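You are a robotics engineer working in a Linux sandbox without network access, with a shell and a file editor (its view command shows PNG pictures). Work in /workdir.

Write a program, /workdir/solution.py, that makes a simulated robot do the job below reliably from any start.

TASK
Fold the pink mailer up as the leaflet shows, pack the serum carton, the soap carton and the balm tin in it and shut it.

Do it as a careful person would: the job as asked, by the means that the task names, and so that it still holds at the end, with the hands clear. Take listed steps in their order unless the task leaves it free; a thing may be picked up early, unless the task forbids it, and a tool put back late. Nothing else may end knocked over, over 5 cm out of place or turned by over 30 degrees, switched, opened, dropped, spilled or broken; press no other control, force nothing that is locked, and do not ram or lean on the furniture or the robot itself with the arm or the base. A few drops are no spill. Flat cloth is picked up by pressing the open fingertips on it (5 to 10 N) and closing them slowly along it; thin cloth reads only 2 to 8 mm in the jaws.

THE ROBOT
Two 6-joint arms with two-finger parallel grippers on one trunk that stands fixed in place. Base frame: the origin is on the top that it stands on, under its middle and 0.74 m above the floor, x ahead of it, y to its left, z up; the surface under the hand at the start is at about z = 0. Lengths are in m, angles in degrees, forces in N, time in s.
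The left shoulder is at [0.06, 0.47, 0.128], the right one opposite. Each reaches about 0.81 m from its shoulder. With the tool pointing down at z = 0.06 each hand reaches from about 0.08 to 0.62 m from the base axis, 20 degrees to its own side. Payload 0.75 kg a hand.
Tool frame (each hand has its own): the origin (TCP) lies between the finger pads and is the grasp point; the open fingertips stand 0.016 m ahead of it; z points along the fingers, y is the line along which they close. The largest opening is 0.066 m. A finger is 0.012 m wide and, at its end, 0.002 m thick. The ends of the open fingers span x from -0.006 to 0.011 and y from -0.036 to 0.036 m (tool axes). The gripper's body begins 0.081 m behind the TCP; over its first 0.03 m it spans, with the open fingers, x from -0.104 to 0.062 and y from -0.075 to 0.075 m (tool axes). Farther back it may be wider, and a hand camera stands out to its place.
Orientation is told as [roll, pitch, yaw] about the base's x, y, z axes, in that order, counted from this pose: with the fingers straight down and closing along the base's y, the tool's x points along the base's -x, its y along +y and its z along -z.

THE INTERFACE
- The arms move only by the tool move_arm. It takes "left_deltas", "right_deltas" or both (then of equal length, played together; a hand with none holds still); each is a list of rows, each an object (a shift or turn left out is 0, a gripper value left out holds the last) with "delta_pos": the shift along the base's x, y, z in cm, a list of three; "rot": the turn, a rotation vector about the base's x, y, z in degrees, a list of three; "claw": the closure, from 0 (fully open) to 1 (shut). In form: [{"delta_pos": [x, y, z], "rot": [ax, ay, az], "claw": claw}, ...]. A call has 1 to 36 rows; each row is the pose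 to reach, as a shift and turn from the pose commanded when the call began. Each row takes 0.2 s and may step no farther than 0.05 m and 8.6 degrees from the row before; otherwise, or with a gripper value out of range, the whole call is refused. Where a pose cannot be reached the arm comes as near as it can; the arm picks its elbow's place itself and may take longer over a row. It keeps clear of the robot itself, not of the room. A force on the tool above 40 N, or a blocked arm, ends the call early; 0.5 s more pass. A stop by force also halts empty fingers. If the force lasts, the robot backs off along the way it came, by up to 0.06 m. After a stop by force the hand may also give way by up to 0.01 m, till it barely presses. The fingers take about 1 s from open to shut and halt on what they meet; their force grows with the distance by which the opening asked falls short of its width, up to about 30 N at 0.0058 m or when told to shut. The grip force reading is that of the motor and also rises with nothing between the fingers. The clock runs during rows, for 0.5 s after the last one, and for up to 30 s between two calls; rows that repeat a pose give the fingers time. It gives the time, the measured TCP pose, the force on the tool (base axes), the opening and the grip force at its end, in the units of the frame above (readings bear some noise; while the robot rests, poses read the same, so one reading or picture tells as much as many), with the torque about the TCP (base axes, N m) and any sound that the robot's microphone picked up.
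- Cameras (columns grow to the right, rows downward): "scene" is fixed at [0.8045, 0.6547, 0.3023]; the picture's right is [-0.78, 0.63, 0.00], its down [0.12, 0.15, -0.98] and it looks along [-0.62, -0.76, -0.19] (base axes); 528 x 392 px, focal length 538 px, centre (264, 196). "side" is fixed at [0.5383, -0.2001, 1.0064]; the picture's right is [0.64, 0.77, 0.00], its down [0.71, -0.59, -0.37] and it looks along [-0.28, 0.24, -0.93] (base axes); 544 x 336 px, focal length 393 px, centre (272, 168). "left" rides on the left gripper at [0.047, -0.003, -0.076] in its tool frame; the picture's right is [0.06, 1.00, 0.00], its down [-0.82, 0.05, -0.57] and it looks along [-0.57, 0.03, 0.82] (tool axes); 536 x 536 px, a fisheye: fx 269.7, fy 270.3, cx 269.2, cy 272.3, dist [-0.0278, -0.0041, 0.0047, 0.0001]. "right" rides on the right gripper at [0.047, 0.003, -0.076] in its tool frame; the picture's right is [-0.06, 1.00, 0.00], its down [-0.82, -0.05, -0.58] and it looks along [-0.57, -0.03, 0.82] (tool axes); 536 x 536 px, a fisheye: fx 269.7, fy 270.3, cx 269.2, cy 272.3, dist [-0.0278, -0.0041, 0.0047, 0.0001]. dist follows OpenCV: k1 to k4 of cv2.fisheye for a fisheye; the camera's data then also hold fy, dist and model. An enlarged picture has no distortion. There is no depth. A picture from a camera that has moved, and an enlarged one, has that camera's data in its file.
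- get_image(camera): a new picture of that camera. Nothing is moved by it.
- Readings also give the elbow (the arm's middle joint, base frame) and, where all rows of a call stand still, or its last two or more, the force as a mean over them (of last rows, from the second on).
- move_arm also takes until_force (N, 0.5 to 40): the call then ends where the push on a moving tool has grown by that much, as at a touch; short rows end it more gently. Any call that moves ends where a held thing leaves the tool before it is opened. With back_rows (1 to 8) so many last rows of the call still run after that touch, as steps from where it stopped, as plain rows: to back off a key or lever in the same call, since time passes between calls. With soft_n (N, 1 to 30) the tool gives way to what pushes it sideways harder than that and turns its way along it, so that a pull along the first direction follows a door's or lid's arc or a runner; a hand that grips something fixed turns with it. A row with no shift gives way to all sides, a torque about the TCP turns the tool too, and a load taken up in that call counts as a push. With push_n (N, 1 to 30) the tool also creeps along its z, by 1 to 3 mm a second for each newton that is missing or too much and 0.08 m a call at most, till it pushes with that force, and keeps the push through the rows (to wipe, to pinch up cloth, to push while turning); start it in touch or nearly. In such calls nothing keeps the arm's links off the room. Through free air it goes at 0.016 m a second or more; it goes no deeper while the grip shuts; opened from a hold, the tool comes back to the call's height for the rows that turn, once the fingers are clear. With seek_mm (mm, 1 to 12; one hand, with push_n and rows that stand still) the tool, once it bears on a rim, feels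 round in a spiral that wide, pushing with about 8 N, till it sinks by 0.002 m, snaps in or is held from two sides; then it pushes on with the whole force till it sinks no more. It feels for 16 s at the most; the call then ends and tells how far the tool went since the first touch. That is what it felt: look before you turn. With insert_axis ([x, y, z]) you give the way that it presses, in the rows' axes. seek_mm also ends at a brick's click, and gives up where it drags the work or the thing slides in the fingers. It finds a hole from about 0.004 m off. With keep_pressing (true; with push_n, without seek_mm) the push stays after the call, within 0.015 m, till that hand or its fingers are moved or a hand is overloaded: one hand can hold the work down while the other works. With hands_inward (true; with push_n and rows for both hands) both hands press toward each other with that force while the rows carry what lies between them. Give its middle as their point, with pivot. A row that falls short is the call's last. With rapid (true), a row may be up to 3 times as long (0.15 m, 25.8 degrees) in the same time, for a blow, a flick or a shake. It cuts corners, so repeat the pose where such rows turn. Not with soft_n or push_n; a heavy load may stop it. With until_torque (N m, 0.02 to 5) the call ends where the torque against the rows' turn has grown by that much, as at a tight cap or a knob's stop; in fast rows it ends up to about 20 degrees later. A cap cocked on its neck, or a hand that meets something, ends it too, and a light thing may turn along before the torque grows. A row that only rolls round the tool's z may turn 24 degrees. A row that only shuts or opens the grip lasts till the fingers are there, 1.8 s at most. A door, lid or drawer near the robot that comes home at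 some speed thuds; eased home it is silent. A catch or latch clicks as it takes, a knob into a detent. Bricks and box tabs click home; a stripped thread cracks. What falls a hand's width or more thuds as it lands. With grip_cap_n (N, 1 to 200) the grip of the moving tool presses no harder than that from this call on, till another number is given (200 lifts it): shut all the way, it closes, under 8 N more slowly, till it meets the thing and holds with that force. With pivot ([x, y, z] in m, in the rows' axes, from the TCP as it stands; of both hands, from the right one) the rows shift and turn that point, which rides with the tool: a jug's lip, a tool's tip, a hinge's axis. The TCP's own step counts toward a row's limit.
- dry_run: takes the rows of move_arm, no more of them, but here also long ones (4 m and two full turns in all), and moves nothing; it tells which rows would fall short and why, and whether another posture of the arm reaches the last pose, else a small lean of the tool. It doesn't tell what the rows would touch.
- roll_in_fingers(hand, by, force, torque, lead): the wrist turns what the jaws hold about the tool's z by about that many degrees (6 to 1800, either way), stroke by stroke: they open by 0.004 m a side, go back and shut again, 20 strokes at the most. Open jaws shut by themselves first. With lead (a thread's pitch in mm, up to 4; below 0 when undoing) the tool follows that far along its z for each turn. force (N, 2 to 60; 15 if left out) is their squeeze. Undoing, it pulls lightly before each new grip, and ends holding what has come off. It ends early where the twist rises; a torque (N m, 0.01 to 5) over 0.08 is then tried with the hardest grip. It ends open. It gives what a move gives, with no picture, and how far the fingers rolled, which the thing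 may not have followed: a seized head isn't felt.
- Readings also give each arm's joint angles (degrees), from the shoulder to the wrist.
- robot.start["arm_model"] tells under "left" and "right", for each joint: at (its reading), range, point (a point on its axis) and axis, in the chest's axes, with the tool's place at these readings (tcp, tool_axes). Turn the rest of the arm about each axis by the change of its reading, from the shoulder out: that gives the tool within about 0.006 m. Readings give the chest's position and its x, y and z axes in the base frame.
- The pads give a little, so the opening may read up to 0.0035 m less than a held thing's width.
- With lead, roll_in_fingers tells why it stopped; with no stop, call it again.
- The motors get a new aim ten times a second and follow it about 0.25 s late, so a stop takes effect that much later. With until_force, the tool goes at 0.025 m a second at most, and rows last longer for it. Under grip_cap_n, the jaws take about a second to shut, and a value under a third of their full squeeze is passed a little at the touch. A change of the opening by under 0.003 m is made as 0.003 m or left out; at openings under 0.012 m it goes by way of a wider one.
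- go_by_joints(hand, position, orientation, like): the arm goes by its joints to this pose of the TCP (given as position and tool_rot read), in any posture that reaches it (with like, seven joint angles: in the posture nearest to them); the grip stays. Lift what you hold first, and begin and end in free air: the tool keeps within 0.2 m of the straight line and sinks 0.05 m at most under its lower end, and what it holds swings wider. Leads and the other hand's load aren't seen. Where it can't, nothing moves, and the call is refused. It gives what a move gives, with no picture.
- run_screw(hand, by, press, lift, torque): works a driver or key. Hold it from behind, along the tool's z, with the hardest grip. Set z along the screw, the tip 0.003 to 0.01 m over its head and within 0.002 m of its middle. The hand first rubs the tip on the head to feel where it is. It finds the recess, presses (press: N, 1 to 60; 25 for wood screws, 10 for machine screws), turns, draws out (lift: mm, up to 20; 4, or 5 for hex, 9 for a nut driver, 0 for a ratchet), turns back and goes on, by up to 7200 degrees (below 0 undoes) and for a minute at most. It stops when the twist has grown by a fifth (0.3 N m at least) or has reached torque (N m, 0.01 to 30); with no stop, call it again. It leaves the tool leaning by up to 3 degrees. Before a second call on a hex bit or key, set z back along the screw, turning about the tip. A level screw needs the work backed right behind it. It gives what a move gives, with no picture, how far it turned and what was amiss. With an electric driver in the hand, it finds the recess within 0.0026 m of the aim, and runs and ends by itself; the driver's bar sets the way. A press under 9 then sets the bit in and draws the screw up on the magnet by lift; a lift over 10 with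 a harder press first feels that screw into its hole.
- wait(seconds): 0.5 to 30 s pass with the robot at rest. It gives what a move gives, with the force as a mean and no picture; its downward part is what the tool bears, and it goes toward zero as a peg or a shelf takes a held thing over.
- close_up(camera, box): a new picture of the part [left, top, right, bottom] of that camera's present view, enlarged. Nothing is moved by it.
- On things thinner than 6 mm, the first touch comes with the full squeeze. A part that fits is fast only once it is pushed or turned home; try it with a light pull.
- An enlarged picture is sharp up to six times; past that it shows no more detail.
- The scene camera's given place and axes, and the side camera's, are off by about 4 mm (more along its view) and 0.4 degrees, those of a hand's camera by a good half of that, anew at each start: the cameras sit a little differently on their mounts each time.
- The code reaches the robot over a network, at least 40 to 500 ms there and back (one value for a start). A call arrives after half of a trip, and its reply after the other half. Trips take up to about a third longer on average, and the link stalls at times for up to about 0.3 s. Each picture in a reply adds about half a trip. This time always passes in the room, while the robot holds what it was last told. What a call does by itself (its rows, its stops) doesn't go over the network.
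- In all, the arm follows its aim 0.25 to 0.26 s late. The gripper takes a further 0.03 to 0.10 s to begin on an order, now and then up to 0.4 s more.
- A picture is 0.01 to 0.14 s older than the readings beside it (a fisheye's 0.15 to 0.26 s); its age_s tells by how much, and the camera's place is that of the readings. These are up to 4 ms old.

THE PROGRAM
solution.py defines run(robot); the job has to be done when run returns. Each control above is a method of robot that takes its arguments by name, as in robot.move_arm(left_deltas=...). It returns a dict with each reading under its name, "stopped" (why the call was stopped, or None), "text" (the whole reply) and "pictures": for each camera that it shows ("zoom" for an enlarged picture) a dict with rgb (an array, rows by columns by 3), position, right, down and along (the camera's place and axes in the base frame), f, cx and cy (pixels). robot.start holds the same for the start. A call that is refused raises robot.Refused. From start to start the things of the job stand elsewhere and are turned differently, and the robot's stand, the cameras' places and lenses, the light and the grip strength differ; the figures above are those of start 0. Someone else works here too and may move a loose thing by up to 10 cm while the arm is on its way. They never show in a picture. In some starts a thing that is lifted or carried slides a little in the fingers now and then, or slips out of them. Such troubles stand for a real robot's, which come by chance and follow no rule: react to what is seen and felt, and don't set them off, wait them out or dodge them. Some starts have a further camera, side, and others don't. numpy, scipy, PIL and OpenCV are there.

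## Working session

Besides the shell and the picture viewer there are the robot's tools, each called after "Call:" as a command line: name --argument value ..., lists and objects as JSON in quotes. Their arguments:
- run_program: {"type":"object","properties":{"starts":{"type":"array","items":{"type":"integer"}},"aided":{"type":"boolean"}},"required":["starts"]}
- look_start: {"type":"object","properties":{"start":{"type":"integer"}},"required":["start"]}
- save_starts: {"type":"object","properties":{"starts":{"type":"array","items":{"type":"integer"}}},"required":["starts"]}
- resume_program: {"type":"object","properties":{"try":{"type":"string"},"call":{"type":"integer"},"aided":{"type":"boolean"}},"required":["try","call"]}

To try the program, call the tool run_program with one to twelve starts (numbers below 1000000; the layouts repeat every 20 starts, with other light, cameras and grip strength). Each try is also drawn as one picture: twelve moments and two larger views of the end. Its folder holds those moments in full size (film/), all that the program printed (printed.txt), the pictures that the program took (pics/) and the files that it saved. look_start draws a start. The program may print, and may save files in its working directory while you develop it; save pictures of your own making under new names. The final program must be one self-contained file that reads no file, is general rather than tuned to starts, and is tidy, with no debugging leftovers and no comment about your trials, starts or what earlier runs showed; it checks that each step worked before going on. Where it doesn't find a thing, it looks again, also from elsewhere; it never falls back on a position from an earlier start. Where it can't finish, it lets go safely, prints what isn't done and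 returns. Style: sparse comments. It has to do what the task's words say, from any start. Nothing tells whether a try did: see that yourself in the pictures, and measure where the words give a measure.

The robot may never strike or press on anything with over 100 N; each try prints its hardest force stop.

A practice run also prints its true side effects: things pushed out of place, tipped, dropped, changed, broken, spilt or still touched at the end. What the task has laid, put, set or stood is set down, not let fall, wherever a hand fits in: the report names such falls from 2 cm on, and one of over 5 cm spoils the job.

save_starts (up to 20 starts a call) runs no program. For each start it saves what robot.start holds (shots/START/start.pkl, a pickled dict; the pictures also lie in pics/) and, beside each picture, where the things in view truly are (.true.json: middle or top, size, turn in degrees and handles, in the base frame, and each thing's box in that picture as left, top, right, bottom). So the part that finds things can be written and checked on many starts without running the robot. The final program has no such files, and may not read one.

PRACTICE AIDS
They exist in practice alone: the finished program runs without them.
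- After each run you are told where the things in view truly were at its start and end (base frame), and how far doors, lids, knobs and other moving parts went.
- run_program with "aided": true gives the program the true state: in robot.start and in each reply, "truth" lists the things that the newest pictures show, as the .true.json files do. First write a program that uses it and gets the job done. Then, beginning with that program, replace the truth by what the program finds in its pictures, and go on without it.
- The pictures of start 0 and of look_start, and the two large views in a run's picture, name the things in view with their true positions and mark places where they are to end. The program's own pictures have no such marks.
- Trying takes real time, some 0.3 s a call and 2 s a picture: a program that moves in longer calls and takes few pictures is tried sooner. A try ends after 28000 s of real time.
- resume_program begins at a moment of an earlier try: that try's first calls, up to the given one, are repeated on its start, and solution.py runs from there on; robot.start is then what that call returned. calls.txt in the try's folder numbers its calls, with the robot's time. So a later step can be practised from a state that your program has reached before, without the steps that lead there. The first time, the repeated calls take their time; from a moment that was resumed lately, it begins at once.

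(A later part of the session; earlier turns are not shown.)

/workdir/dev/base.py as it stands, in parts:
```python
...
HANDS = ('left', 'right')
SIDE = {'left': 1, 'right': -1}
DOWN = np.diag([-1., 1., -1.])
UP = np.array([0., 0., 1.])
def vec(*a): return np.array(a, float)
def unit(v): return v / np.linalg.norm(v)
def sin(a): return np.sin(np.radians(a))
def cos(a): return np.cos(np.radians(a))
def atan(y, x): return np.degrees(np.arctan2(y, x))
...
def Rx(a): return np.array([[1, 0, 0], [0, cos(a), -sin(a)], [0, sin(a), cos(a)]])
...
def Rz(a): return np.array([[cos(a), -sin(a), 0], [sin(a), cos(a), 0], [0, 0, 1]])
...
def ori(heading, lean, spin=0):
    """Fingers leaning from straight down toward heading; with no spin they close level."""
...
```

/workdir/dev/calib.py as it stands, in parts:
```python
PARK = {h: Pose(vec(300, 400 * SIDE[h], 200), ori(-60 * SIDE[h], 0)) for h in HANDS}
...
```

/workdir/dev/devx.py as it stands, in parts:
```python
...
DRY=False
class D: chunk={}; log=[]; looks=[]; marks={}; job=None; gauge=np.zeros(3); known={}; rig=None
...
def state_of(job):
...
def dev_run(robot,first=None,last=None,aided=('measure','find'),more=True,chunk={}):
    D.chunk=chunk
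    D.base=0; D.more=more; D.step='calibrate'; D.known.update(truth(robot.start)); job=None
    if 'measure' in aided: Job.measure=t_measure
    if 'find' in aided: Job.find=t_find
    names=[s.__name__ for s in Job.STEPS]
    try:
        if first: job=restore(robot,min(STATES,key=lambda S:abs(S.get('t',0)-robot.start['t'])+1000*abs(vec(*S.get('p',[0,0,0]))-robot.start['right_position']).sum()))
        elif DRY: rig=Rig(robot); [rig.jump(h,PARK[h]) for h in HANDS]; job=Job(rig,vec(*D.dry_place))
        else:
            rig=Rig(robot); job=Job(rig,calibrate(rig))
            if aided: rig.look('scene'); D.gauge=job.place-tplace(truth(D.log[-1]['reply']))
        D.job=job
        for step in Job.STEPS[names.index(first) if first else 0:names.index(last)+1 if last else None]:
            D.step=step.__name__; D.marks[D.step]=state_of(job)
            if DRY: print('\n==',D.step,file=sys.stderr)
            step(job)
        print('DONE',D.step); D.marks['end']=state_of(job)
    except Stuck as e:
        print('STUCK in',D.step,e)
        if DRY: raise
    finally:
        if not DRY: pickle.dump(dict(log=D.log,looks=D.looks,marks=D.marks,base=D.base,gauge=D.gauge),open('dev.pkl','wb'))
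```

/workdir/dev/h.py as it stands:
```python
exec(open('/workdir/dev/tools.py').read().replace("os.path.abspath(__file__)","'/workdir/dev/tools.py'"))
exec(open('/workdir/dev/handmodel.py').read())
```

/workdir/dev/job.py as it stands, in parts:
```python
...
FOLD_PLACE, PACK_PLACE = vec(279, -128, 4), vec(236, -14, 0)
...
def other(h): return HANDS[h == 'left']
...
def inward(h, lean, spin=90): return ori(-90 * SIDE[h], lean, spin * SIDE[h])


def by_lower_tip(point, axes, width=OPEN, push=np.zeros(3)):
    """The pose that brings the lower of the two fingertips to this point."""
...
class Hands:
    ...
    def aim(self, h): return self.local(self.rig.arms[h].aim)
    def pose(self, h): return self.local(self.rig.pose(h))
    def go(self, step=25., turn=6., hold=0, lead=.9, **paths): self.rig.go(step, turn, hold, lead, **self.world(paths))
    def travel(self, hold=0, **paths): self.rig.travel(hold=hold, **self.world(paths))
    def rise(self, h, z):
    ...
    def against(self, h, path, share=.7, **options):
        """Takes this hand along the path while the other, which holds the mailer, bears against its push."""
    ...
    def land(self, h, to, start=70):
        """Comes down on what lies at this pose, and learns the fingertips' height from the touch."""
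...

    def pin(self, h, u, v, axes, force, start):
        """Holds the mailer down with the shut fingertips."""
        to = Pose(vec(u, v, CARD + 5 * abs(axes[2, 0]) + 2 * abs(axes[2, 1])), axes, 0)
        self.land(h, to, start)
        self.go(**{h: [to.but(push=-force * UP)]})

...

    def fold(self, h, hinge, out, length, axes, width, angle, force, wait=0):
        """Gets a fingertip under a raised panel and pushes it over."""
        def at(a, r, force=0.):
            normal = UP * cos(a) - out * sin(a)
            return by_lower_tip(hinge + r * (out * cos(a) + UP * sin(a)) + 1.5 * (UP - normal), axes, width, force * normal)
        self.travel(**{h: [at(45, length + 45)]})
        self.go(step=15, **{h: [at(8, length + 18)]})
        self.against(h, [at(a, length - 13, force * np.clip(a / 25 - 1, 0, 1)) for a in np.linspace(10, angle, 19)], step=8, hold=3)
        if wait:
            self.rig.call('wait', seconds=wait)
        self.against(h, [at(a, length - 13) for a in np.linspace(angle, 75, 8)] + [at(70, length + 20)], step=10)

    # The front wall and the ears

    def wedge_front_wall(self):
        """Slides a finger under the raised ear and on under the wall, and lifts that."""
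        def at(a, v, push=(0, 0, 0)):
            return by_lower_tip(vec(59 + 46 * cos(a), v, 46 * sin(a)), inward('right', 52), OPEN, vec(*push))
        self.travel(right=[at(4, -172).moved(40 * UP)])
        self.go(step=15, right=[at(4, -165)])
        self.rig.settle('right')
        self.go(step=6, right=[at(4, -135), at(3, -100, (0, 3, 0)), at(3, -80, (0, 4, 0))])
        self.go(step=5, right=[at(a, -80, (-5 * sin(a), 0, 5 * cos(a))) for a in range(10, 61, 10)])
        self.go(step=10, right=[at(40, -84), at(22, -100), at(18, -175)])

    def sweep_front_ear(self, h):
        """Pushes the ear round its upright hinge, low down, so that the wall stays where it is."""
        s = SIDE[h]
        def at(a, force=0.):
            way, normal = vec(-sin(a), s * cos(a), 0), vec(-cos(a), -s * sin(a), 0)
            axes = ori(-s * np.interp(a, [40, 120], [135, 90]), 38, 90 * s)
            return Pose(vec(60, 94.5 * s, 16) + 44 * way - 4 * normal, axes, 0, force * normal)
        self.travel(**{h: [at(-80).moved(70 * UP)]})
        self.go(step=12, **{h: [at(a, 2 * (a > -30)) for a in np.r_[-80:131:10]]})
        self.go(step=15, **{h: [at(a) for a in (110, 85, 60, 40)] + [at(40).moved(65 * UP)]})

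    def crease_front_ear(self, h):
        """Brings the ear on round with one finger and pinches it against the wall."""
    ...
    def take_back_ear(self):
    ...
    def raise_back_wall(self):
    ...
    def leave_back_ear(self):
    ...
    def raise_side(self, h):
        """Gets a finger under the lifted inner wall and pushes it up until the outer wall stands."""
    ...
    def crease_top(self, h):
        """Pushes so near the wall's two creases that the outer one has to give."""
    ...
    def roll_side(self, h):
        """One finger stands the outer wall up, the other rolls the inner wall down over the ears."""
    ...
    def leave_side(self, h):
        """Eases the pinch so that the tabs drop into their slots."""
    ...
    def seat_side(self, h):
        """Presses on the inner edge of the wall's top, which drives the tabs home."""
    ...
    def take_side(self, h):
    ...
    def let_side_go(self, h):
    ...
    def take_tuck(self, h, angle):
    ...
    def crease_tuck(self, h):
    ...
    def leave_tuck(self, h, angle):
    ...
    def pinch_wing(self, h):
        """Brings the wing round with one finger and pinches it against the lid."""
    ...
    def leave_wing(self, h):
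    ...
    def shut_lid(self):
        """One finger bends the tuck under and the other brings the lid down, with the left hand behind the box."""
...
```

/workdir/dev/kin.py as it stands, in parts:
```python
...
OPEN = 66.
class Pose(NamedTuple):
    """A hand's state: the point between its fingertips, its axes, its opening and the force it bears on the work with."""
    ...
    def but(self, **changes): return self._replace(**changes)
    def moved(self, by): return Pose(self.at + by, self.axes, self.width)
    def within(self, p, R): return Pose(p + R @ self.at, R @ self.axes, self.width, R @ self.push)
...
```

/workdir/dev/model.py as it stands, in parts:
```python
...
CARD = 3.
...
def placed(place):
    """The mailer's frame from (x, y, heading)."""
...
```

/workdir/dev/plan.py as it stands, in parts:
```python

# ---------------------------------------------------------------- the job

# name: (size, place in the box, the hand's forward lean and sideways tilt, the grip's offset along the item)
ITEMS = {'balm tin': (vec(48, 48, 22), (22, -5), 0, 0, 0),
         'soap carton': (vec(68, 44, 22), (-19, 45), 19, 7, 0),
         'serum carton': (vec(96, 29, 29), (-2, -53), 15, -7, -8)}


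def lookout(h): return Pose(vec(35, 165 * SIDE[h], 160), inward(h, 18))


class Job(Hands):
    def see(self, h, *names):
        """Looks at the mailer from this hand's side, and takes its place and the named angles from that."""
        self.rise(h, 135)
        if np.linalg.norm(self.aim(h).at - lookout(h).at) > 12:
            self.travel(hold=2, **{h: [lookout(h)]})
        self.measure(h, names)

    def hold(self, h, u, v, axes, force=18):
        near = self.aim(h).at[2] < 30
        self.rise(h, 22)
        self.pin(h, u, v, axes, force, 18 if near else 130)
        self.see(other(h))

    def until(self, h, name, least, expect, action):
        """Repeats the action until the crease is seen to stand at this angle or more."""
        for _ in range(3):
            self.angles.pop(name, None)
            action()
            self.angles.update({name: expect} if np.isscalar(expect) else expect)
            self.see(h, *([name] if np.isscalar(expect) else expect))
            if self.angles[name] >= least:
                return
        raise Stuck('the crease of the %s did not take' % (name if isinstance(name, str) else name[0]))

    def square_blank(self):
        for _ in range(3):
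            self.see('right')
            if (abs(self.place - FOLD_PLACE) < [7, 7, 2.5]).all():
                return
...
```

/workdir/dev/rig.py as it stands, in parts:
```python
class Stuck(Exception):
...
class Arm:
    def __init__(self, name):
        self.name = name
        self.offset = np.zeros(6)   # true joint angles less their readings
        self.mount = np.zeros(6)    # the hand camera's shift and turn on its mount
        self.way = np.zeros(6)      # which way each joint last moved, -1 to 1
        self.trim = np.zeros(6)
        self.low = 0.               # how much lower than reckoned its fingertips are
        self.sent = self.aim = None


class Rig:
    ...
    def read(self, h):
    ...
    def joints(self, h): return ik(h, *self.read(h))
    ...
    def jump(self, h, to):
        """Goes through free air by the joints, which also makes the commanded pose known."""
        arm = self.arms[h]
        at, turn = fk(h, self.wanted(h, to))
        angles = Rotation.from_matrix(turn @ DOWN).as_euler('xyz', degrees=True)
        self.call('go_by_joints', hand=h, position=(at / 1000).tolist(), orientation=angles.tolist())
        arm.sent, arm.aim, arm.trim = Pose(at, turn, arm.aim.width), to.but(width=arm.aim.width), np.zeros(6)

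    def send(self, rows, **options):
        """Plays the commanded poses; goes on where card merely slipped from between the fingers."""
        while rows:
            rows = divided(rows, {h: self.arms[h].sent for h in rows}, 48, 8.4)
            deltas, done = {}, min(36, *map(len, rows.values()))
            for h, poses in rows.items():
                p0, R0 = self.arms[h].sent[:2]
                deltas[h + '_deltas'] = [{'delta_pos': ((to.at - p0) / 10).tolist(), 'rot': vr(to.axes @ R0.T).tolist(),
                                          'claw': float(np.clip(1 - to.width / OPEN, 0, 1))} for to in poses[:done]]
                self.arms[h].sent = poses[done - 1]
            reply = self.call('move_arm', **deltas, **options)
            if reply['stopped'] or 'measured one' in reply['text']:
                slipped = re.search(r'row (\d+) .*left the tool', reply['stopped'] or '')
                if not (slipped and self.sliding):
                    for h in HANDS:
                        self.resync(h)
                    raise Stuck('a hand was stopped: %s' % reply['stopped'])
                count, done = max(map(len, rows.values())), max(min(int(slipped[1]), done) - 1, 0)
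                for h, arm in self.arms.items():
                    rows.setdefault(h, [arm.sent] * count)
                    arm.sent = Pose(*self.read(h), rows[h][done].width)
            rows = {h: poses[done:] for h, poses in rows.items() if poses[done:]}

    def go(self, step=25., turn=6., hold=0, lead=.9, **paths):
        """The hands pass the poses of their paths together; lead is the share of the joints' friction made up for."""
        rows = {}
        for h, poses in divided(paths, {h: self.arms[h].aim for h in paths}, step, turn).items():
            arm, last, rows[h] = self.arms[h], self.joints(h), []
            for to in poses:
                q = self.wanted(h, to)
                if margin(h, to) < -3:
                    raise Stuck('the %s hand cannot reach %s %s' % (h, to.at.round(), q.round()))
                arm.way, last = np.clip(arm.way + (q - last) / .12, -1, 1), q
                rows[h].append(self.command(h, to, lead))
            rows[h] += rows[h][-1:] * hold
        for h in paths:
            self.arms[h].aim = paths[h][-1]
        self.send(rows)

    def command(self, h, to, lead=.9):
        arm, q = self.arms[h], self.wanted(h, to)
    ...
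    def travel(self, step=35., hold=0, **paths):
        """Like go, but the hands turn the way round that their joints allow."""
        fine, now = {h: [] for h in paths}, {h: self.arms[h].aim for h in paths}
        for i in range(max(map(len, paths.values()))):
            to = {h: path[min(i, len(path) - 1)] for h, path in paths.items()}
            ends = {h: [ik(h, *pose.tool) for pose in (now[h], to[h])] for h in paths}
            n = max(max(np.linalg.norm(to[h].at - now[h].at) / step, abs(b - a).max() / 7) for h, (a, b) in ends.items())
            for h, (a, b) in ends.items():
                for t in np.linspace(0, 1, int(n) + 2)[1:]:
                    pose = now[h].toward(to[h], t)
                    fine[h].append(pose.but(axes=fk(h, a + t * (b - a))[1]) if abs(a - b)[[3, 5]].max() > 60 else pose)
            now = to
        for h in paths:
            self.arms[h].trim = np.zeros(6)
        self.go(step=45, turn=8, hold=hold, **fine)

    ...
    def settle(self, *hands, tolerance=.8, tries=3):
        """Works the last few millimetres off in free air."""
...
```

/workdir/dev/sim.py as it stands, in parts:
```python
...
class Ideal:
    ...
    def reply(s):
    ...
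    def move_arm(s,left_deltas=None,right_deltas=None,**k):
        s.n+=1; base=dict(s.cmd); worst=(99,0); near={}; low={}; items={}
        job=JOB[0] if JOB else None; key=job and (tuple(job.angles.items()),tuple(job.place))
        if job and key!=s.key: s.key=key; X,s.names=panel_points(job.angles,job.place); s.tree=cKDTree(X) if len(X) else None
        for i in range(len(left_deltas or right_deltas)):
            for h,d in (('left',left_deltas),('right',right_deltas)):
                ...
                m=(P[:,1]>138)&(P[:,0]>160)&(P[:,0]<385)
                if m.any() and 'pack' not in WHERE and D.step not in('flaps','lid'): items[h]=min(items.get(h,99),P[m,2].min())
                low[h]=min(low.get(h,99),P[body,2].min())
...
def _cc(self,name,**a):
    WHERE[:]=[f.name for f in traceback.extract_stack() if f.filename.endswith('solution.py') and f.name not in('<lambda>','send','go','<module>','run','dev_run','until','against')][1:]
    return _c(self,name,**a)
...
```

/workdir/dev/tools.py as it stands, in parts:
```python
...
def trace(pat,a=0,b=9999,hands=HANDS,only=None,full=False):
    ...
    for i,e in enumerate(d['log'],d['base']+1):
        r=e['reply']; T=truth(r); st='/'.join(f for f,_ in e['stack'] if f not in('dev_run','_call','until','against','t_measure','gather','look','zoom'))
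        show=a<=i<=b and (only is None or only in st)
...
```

```bash
cd /workdir; cp dev/job.py dev/old/job_v2.py; cp dev/plan.py dev/old/plan_v2.py; cp dev/rig.py dev/old/rig_v2.py; python3 - <<'E'
def sub(f,a,b,n=1):
    s=open(f).read(); assert s.count(a)>=1,(f,a); open(f,'w').write(s.replace(a,b))
def between(f,a,b,new):
    s=open(f).read(); i=s.index(a); j=s.index(b,i); open(f,'w').write(s[:i]+new+s[j:])
R='dev/rig.py'; J='dev/job.py'; P='dev/plan.py'
sub(R,"        self.sent = self.aim = None\n","        self.sent = self.aim = None\n        self.lost = False           # after a stop, the commanded pose is known only roughly\n")
sub(R,"""        arm.sent, arm.aim, arm.trim = Pose(at, turn, arm.aim.width), to.but(width=arm.aim.width), np.zeros(6)
""","""        arm.sent, arm.aim = Pose(at, turn, arm.aim.width), Pose(to.at, to.axes, arm.aim.width)
        arm.trim, arm.lost = np.zeros(6), False
""")
sub(R,"""            if reply['stopped'] or 'measured one' in reply['text']:
                slipped""","""            if reply['stopped'] or re.search('measured one|out of reach', reply['text']):
                for arm in self.arms.values():
                    arm.lost = True
                slipped""")
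sub(R,"raise Stuck('a hand was stopped: %s' % reply['stopped'])","raise Stuck(reply['stopped'] or 'a hand fell short of its aim')")
sub(R,"""            arm, last, rows[h] = self.arms[h], self.joints(h), []
            for to in poses:""","""            arm, last, rows[h] = self.arms[h], self.joints(h), []
            still = all(np.allclose(to.at, arm.aim.at) and np.allclose(to.axes, arm.aim.axes) for to in poses)
            for to in poses:""")
sub(R,"                arm.way, last = np.clip(arm.way + (q - last) / .12, -1, 1), q\n","                if not still:\n                    arm.way, last = np.clip(arm.way + (q - last) / .12, -1, 1), q\n")
sub(R,"""        fine, now = {h: [] for h in paths}, {h: self.arms[h].aim for h in paths}
""","""        for h in paths:
            if self.arms[h].lost:
                self.jump(h, self.pose(h).moved(10 * UP))
        fine, now = {h: [] for h in paths}, {h: self.arms[h].aim for h in paths}
""")
between(J,"    def pin(self","    def fold(self",'''    def pin(self, h, to, force, start):
        """Holds the mailer down with the fingertips."""
        self.land(h, to.moved((CARD + 5 * abs(to.axes[2, 0]) + 2 * abs(to.axes[2, 1])) * UP), start)
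        arm = self.rig.arms[h]
        arm.aim, arm.way, arm.trim = self.rig.pose(h).but(width=to.width), np.zeros(6), np.zeros(6)
        self.go(**{h: [self.aim(h).but(push=-force * UP)]})

    def drag(self, h, to):
        """Slides the mailer, which this hand holds, to another place; it arrives as the hand eases off."""
        grip = self.aim(h)
        def at(t): return grip.within(*placed(self.place + t * (to - self.place)))
        pull = .3 * (1 - grip.push[2]) * unit(at(1).at - at(0).at + 1e-6)
        self.rig.go(12, 3, **{h: [at(t).but(push=grip.push + share * pull) for t, share in ((.02, .5), (.3, 1), (.6, 1), (.9, 1), (1, .5))]})
        self.place = to
        self.go(hold=1, **{h: [grip.but(push=share * grip.push) for share in (.6, .3, 0)]})

    def lift(self, h, hinge, out, length, angle, force):
        """Raises a flat panel by the friction of one fingertip on its edge, till the crease takes a set."""
        axes = ori(atan(-out[1], -out[0]), 8, -90 if out[1] < 0 else 90)
        def at(a, r, force=0., width=42):
            way = out * cos(a) + UP * sin(a)
            return by_lower_tip(hinge + r * way, axes, width, -force * way)
        beside = at(0, length + 3, width=54)
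        self.land(h, beside, 80)
        self.go(step=1.4, **{h: [beside.moved(3 * UP), beside.moved(.2 * UP)]})
        self.go(hold=2, **{h: [self.aim(h).but(width=42)]})
        catch = [self.aim(h).but(push=-f * out - UP) for f in (force / 3, force * 2 / 3, force)]
        self.against(h, catch)
        self.against(h, [at(a, length - 3, force) for a in np.r_[2:angle + 1:4]], lead=0)
        self.against(h, [at(angle, length), at(angle - 4, length + 14)], step=6)

''')
between(J,"    def wedge_front_wall","    def sweep_front_ear","")
sub(J,"    # The front wall and the ears","    # The ears")
open(P,'w').write('''

# ---------------------------------------------------------------- the job

# name: (size, place in the box, the hand's forward lean and sideways tilt, the grip's offset along the item)
ITEMS = {'balm tin': (vec(48, 48, 22), (22, -5), 0, 0, 0),
         'soap carton': (vec(68, 44, 22), (-19, 45), 19, 7, 0),
         'serum carton': (vec(96, 29, 29), (-2, -53), 15, -7, -8)}
AHEAD = vec(1, 0, 0)


def lookout(h, u=25): return Pose(vec(u, 165 * SIDE[h], 160), inward(h, 18))


class Job(Hands):
    def __init__(self, rig, place):
        super().__init__(rig, place)
        self.holding = None

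    def see(self, h, *names):
        """Looks at the mailer from this hand's side, and takes its place and the named angles from that."""
        self.rise(h, 135)
        if np.linalg.norm(self.aim(h).at - lookout(h).at) > 12:
            self.travel(hold=2, **{h: [lookout(h)]})
        self.measure(h, names)

    def square(self):
        for _ in range(3):
            if (abs(self.place - FOLD_PLACE) < [7, 7, 2.5]).all():
                return
            self.holding = None
            self.rise('left', 135)
            self.rig.travel(left=[PARK['left']])
            self.pin('right', Pose(vec(8, 0, 0), DOWN), 8, 135)
            self.drag('right', FOLD_PLACE)
            self.see('right')

    def hold(self, h, u, v, axes):
        if self.holding != (h, u, v):
            near = self.aim(h).at[2] < 30
            self.rise(h, 22)
            self.pin(h, Pose(vec(u, v, 0), axes, 0), 24, 18 if near else 130)
            self.holding = h, u, v
            self.see(other(h))

    def lift_front(self):
        self.hold('left', -18, -22, ori(-35, 38, 90))
        self.lift('right', vec(59, -28, 0), AHEAD, 61.3, 55, 9)
        self.angles['front'] = 25
        self.see('right', 'front')

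    def fold_front(self):
        self.hold('left', -18, -22, ori(-35, 38, 90))
        self.fold('right', vec(59, -22, 0), AHEAD, 61.3, ori(150, 45, 90), 0, 166, 9, 10)
        self.angles.update({'front': 96, ('front ear', 1): -45, ('front ear', -1): -45})
        self.see('right', 'front')

    def hold_beside(self, h, u):
        self.hold(other(h), u, *((45, ori(-65, 35, 90)) if h == 'right' else (-38, inward('right', 8, 180))))

    def lift_back_ear(self, h):
        self.hold_beside(h, -84)
        self.lift(h, vec(-84, 94.5 * SIDE[h], 0), vec(0, SIDE[h], 0), 55.8, 62, 7)
        self.angles['back ear', SIDE[h]] = 25
        self.see(h, ('back ear', SIDE[h]))

    def fold_back_ear(self, h):
        self.hold_beside(h, -84)
        self.fold(h, vec(-84, 94.5 * SIDE[h], 0), vec(0, SIDE[h], 0), 55.8, inward(h, 30), 46, 173, 2)
        self.angles['back ear', SIDE[h]] = 92
        self.see(h, ('back ear', SIDE[h]))

    def fold_front_ear(self, h):
        self.hold_beside(h, -24)
        self.sweep_front_ear(h)
        self.crease_front_ear(h)
        self.angles.update({('front ear', SIDE[h]): 94, 'front': 88})
        self.see(h, ('front ear', SIDE[h]), 'front')

    def hold_for_side(self, h):
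        if h == 'left':
            self.hold_beside(h, -24)
        else:
            self.hold_box()

    def hold_box(self):
        if self.holding != 'wall':
            self.take_side('left')
            self.holding = 'wall'
            self.see('right')

    def lift_side(self, h):
        s = SIDE[h]
        self.hold_for_side(h)
        self.lift(h, vec(0, 162.5 * s, 0), vec(0, s, 0), 62.7, 70, 9)
        self.angles['inner', s] = 23
        self.see(h, ('inner', s))

    def crease_side(self, h):
        s = SIDE[h]
        self.hold_for_side(h)
        self.raise_side(h)
        self.crease_top(h)
        self.angles.update({('outer', s): 41, ('top', s): 56, ('inner', s): 24})
        self.see(h, ('outer', s), ('top', s), ('inner', s))

    def close_side(self, h):
        s = SIDE[h]
        if h == 'left':
            self.holding = None
            self.see('right')
            self.take_back_ear()
            self.raise_back_wall()
            self.angles['back'] = 88
            self.see('left', 'back')
        else:
            self.hold_box()
        for name in ('outer', 'top', 'inner'):
            del self.angles[name, s]
        self.roll_side(h)
        self.leave_side(h)
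        self.seat_side(h)
        self.angles.update({(name, s): 90 for name in ('outer', 'top', 'inner')})
        if h == 'left':
            self.leave_back_ear()
        self.see('right')

    def bring_box(self):
        self.hold_box()
        self.rig.travel(right=[Pose(vec(300, -300, 190), inward('right', 10))])
        self.drag('left', PACK_PLACE)
        self.let_side_go('left')
        self.holding = None
        self.see('left')

    def pack(self, name):
        rig, (size, (u, v), lean, tilt, off) = self.rig, ITEMS[name]
        grip = Pose(vec(off, 0, 9), ori(180, lean, 180), min(size[1] + 26, OPEN))
        gate = grip.within(vec(35, 170, 95), np.eye(3))
        at, yaw = self.find(name, None)
        self.rise('left', 160)
        rig.travel(hold=2, left=[grip.within(at + 90 * UP, Rz(yaw)).but(width=OPEN)])
        at, yaw = self.find(name, (at, yaw))
        take = grip.within(at, Rz(yaw))
        rig.go(step=15, left=[take.moved((size[2] + 10) * UP), take.moved((size[2] - 3) * UP)])
        rig.settle('left')
        rig.go(step=10, left=[take])
        rig.go(hold=5, left=[take.but(width=0)])
        held = grip.but(width=0)
        put = held.within(vec(u, v, CARD + size[1] / 2 * abs(sin(tilt))), Rx(tilt))
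        rig.go(step=15, left=[held.within(at + 80 * UP, Rz(yaw))])
        self.travel(left=[gate.but(width=0), put.moved(vec(10, 0, 85))])
        self.measure('left', ())
        self.go(step=15, left=[put.moved(70 * UP), put.moved(30 * UP)])
        rig.settle('left')
        self.go(step=6, left=[put.moved(-UP)])
        self.go(hold=3, left=[put.but(width=size[1] + 5)])
        self.go(step=15, left=[put.moved(by).but(width=size[1] + 5) for by in (60 * UP, vec(15, 0, 95))])
        self.see('left')

    def hold_tuck(self, h):
        if self.holding != ('tuck', h):
            self.take_tuck(h, self.angles.get('tuck', 0))
            self.holding = 'tuck', h
            self.go(**{h: [self.aim(h).but(push=-8 * UP)]})

    def fold_tuck(self):
        self.hold_tuck('left')
        self.crease_tuck('left')
        self.angles['tuck'] = 55
        self.see('right', 'tuck')

    def fold_wing(self, h):
        self.hold_tuck(other(h))
        if h == 'left':
            self.see(h)
        self.pinch_wing(h)
        self.leave_wing(h)
        self.angles['wing', SIDE[h]] = 96
        self.see(h, ('wing', SIDE[h]))
        self.leave_tuck(other(h), self.angles['tuck'])
        self.holding = None
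        self.see(other(h), 'tuck')

    def shut(self):
        self.shut_lid()
        self.angles.update(lid=90, tuck=90)
        self.see('right', 'lid')

    def stages(self):
        """In the leaflet's order: the action, its argument, and the crease that has to stand at so many degrees after it."""
        yield self.square, None, None, 0
        yield self.lift_front, None, 'front', 14
        yield self.fold_front, None, 'front', 86
        for h in ('right', 'left'):
            yield self.lift_back_ear, h, ('back ear', SIDE[h]), 14
            yield self.fold_back_ear, h, ('back ear', SIDE[h]), 82
            yield self.fold_front_ear, h, ('front ear', SIDE[h]), 82
        for h in HANDS:
            yield self.lift_side, h, ('inner', SIDE[h]), 14
            yield self.crease_side, h, ('top', SIDE[h]), 42
            yield self.close_side, h, ('inner', SIDE[h]), 75
        yield self.bring_box, None, None, 0
        for name in ITEMS:
            yield self.pack, name, None, 0
        yield self.fold_tuck, None, 'tuck', 42
        for h in ('right', 'left'):
            yield self.fold_wing, h, ('wing', SIDE[h]), 88
        yield self.shut, None, 'lid', 85

    def do(self, action, argument, crease, least):
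        for _ in range(3):
            action(*[argument] * bool(argument))
            if self.angles.get(crease, 0) >= least:
                return
        raise Stuck('it did not take')
''')
X='dev/devx.py'
sub(X,"    names=[s.__name__ for s in Job.STEPS]\n","")
between(X,"        for step in Job.STEPS","        print('DONE'","""        S=list(job.stages()); names=[s[0].__name__+('_'+s[1].split()[0] if s[1] else '') for s in S]
        if first: vars(job).setdefault('holding',None)
        else: job.see('right')
        for name,stage in list(zip(names,S))[names.index(first) if first else 0:names.index(last)+1 if last else None]:
            D.step=name; D.marks[name]=state_of(job)
            if DRY: print('\\n==',name,file=sys.stderr)
            job.do(*stage)
""")
sub('dev/sim.py',"'until','against')]","'until','against','do','_chunked')]")
sub('dev/sim.py',"D.step not in('flaps','lid')","D.step[:6] not in('fold_t','fold_w','shut')")
sub('dev/tools.py',"'until','against',","'until','against','do',")
E
./mk ''; python3 dev/sim.py 2>&1 | cut -c1-110
```

```text
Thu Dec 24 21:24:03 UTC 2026

== square

== lift_front

== fold_front
! 20 fold right 0 from front row 3 at [-16.   2. -24.]
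! 22 fold right 1 from front row 0 at [-16.  75. -96.]

== lift_back_ear_right
! 25 hold_beside/hold/rise left body at z 3

== fold_back_ear_right
! 42 fold right 1 from baea- row 3 at [ 12. -25. -20.]

== fold_front_ear_right
! 52 sweep_front_ear right 0 from frea- row 8 at [ 8.  1. -8.]
! 55 crease_front_ear right 4 from frea- row 5 at [  8. -34.  -8.]
! 56 crease_front_ear right 1 from front row 2 at [ 2.  4. -4.]

== lift_back_ear_left

== fold_back_ear_left
! 79 fold left 1 from baea+ row 4 at [ 5. 25. -0.]
! 79 fold hands clear by 8 at row 20
! 80 fold hands clear by 9 at row 0

== fold_front_ear_left
! 89 sweep_front_ear left 1 from frea+ row 10 at [-9. -1. -8.]
! 92 crease_front_ear left 1 from frea+ row 6 at [ 12.  35. -20.]
! 93 crease_front_ear left 1 from front row 2 at [-7.  4. -4.]
! 95 crease_front_ear left 4 from frea+ row 5 at [  9.  34. -12.]

== lift_side_left

== crease_side_left
! 109 raise_side left over the items at z 21
! 110 raise_side/along_side left 1 from in+ row 2 at [ 13.  22. -24.]
! 110 raise_side/along_side left over the items at z 31
! 115 crease_top/along_side hands clear by 11 at row 6

== close_side_left
! 123 take_back_ear right 1 from baea- row 0 at [ 2.  4. -4.]
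! 124 raise_back_wall right 0 from baea- row 18 at [ 2.  0. -4.]
! 125 raise_back_wall right 1 from frea- row 0 at [-19.   3. -32.]
! 130 roll_side/along_side right 0 from baea- row 7 at [  3.   2. -16.]
! 132 roll_side left 1 from frea+ row 8 at [-23.  -4. -40.]
! 133 leave_side left 1 from frea+ row 0 at [-5. -6.  0.]
! 139 seat_side left 1 from frea+ row 0 at [ 5. -2. -0.]
! 140 leave_back_ear right 1 from baea- row 0 at [-2.  2.  0.]

== lift_side_right
! 146 hold_for_side/hold_box/take_side left 1 from ou+ row 0 at [ 2.  0. -4.]
! 147 hold_for_side/hold_box/take_side left 1 from ou+ row 0 at [ 2.  0. -4.]
! 153 lift left 1 from ou+ row 0 at [ 2.  0. -4.]
! 154 lift left 1 from ou+ row 17 at [ -8.   3. -32.]
! 155 lift left 1 from ou+ row 0 at [ 2.  0. -4.]

== crease_side_right
! 160 raise_side/along_side left 1 from ou+ row 0 at [ 2.  0. -4.]
! 160 raise_side/along_side right 1 from in- row 2 at [-18. -23. -28.]
! 161 raise_side/along_side left 1 from ou+ row 1 at [ 2.  0. -4.]
! 163 crease_top/along_side left 1 from ou+ row 0 at [ 2.  0. -4.]
! 164 crease_top/along_side left 1 from ou+ row 1 at [  9.   1. -12.]
! 165 crease_top/along_side left 1 from ou+ row 6 at [-10.   1. -12.]
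! 166 crease_top/along_side left 1 from ou+ row 0 at [ 2.  0. -4.]

== close_side_right
! 173 roll_side/along_side left 1 from ou+ row 7 at [ 2.  0. -4.]
! 175 roll_side right 1 from frea- row 7 at [-21.   6. -36.]
! 176 leave_side right 1 from frea- row 0 at [-9.  7. -8.]
! 177 leave_side right 5 from frea- row 0 at [ 5. 12. -0.]

== bring_box
! 186 drag left 1 from ou+ row 0 at [ 6.  0. -4.]
! 187 drag left 1 from in+ row 2 at [ 2. -6. -8.]
! 188 let_side_go left 1 from in+ row 0 at [ 2. -6. -8.]

== pack_balm
! 193  left over the items at z 31
! 194  left over the items at z 12
! 195  left over the items at z 12
! 196  left over the items at z 37

== pack_soap
! 205  left over the items at z 31
! 206  left over the items at z 12
! 207  left over the items at z 12
! 208  left over the items at z 34
! 212  left 4 from frea+ row 0 at [-25.  48. -44.]

== pack_serum
! 217  left over the items at z 39
! 218  left over the items at z 13
! 219  left over the items at z 13
! 220  left over the items at z 34
! 224  left 4 from frea- row 0 at [-25. -41. -44.]

== fold_tuck
! 230 hold_tuck/take_tuck left 0 from tuck row 0 at [ 2. -4. -4.]
! 231 hold_tuck left 0 from tuck row 0 at [ 2. -4. -4.]
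! 232 crease_tuck left 1 from tuck row 0 at [ 2. -4. -4.]

== fold_wing_right
! 236 pinch_wing left 1 from tuck row 0 at [ 10.  -2. -16.]
! 236 pinch_wing right 0 from wi- row 11 at [ 2. 15. -8.]
! 237 pinch_wing left 1 from tuck row 0 at [ 10.  -2. -16.]
! 237 pinch_wing right 1 from lid row 1 at [-28.   5. -52.]
! 238 leave_wing right 1 from lid row 2 at [-5. 13. -0.]
! 240 leave_tuck left 1 from tuck row 0 at [ 10.  -2. -16.]

== fold_wing_left
! 245 hold_tuck/take_tuck right 1 from tuck row 0 at [  2.   8. -12.]
! 246 hold_tuck right 1 from tuck row 0 at [  2.   8. -12.]
! 248 pinch_wing right 1 from tuck row 15 at [  2.   8. -12.]
! 248 pinch_wing left 0 from wi+ row 10 at [-12. -13. -16.]
! 249 pinch_wing left 1 from lid row 1 at [-3. -6. -8.]
! 249 pinch_wing right 1 from tuck row 0 at [  2.   8. -12.]
! 250 leave_wing left 1 from lid row 2 at [ -5. -13.   0.]
! 252 leave_tuck right 1 from tuck row 0 at [  2.   8. -12.]

== shut
! 255 shut_lid/travel/travel right 0 from tuck row 23 at [  5. -23.  -0.]
! 256 shut_lid/both left 1 from back row 1 at [-5. -0. -0.]
! 256 shut_lid/both right 0 from tuck row 10 at [  4. -35. -32.]
! 257 shut_lid/both left 1 from back row 22 at [-5. -0. -0.]
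! 257 shut_lid/both right 0 from tuck row 11 at [-31.  42. -64.]
! 258 shut_lid/both left 1 from back row 0 at [-5. -0. -0.]
! 259 shut_lid/both left 1 from back row 0 at [-5. -0. -0.]
! 260 shut_lid/both left 1 from back row 0 at [-5. -0. -0.]
! 260 shut_lid/both right 3 from tuck row 4 at [ -33.   75. -112.]

dry ok 263 calls 600 s
```

```bash
cd /workdir; ls; ls dev; wc -l dev/*.py; cat mk; cat tr
```

```text
__pycache__
dev
mk
ortho.py
pics
runs
sheet.py
shots
solution.py
start0
tr
v
z
LIB
base.py
calib.py
devx.py
h.py
handmodel.py
job.py
kin.py
model.py
old
plan.py
rig.py
sim.py
tools.py
vision.py
   33 dev/base.py
   43 dev/calib.py
   90 dev/devx.py
    2 dev/h.py
   26 dev/handmodel.py
  300 dev/job.py
   89 dev/kin.py
   50 dev/model.py
  216 dev/plan.py
  176 dev/rig.py
   78 dev/sim.py
   52 dev/tools.py
  145 dev/vision.py
 1300 total
#!/bin/bash
# usage: mk 'dev_run args' ['run globs', step]
cd /workdir/dev; cat $(cat LIB) > ../solution.py
if [ -n "$2" ]; then python3 -c "
import base64,glob,pickle,sys
out=[]
for pat in '$2'.split():
    f=sorted(glob.glob('/workdir/runs/'+pat))[-1]; d=pickle.load(open(f+'/dev.pkl','rb')); S=d['marks']['$3']
    if 't' not in S: r=[e['reply'] for e in d['log'][:S['calls']-d['base']] if 'right_position' in e['reply']][-1]; S['t']=r['t']; S['p']=r['right_position']
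    for v in S['fixed'].values(): v['rgb']=v['rgb'][...,:0]; v.pop('pink',0); v.pop('light',0)
    out.append(S); print(f,'resume at call',S['calls'],file=sys.stderr)
print('import base64\nSTATES=pickle.loads(base64.b64decode(%r))'%base64.b64encode(pickle.dumps(out)))" >> ../solution.py; fi
echo "def run(robot): dev_run(robot,$1)" >> ../solution.py; python3 -m py_compile ../solution.py; date
#!/bin/bash
python3 -c "
exec(open('/workdir/dev/h.py').read())
trace($1)"
```

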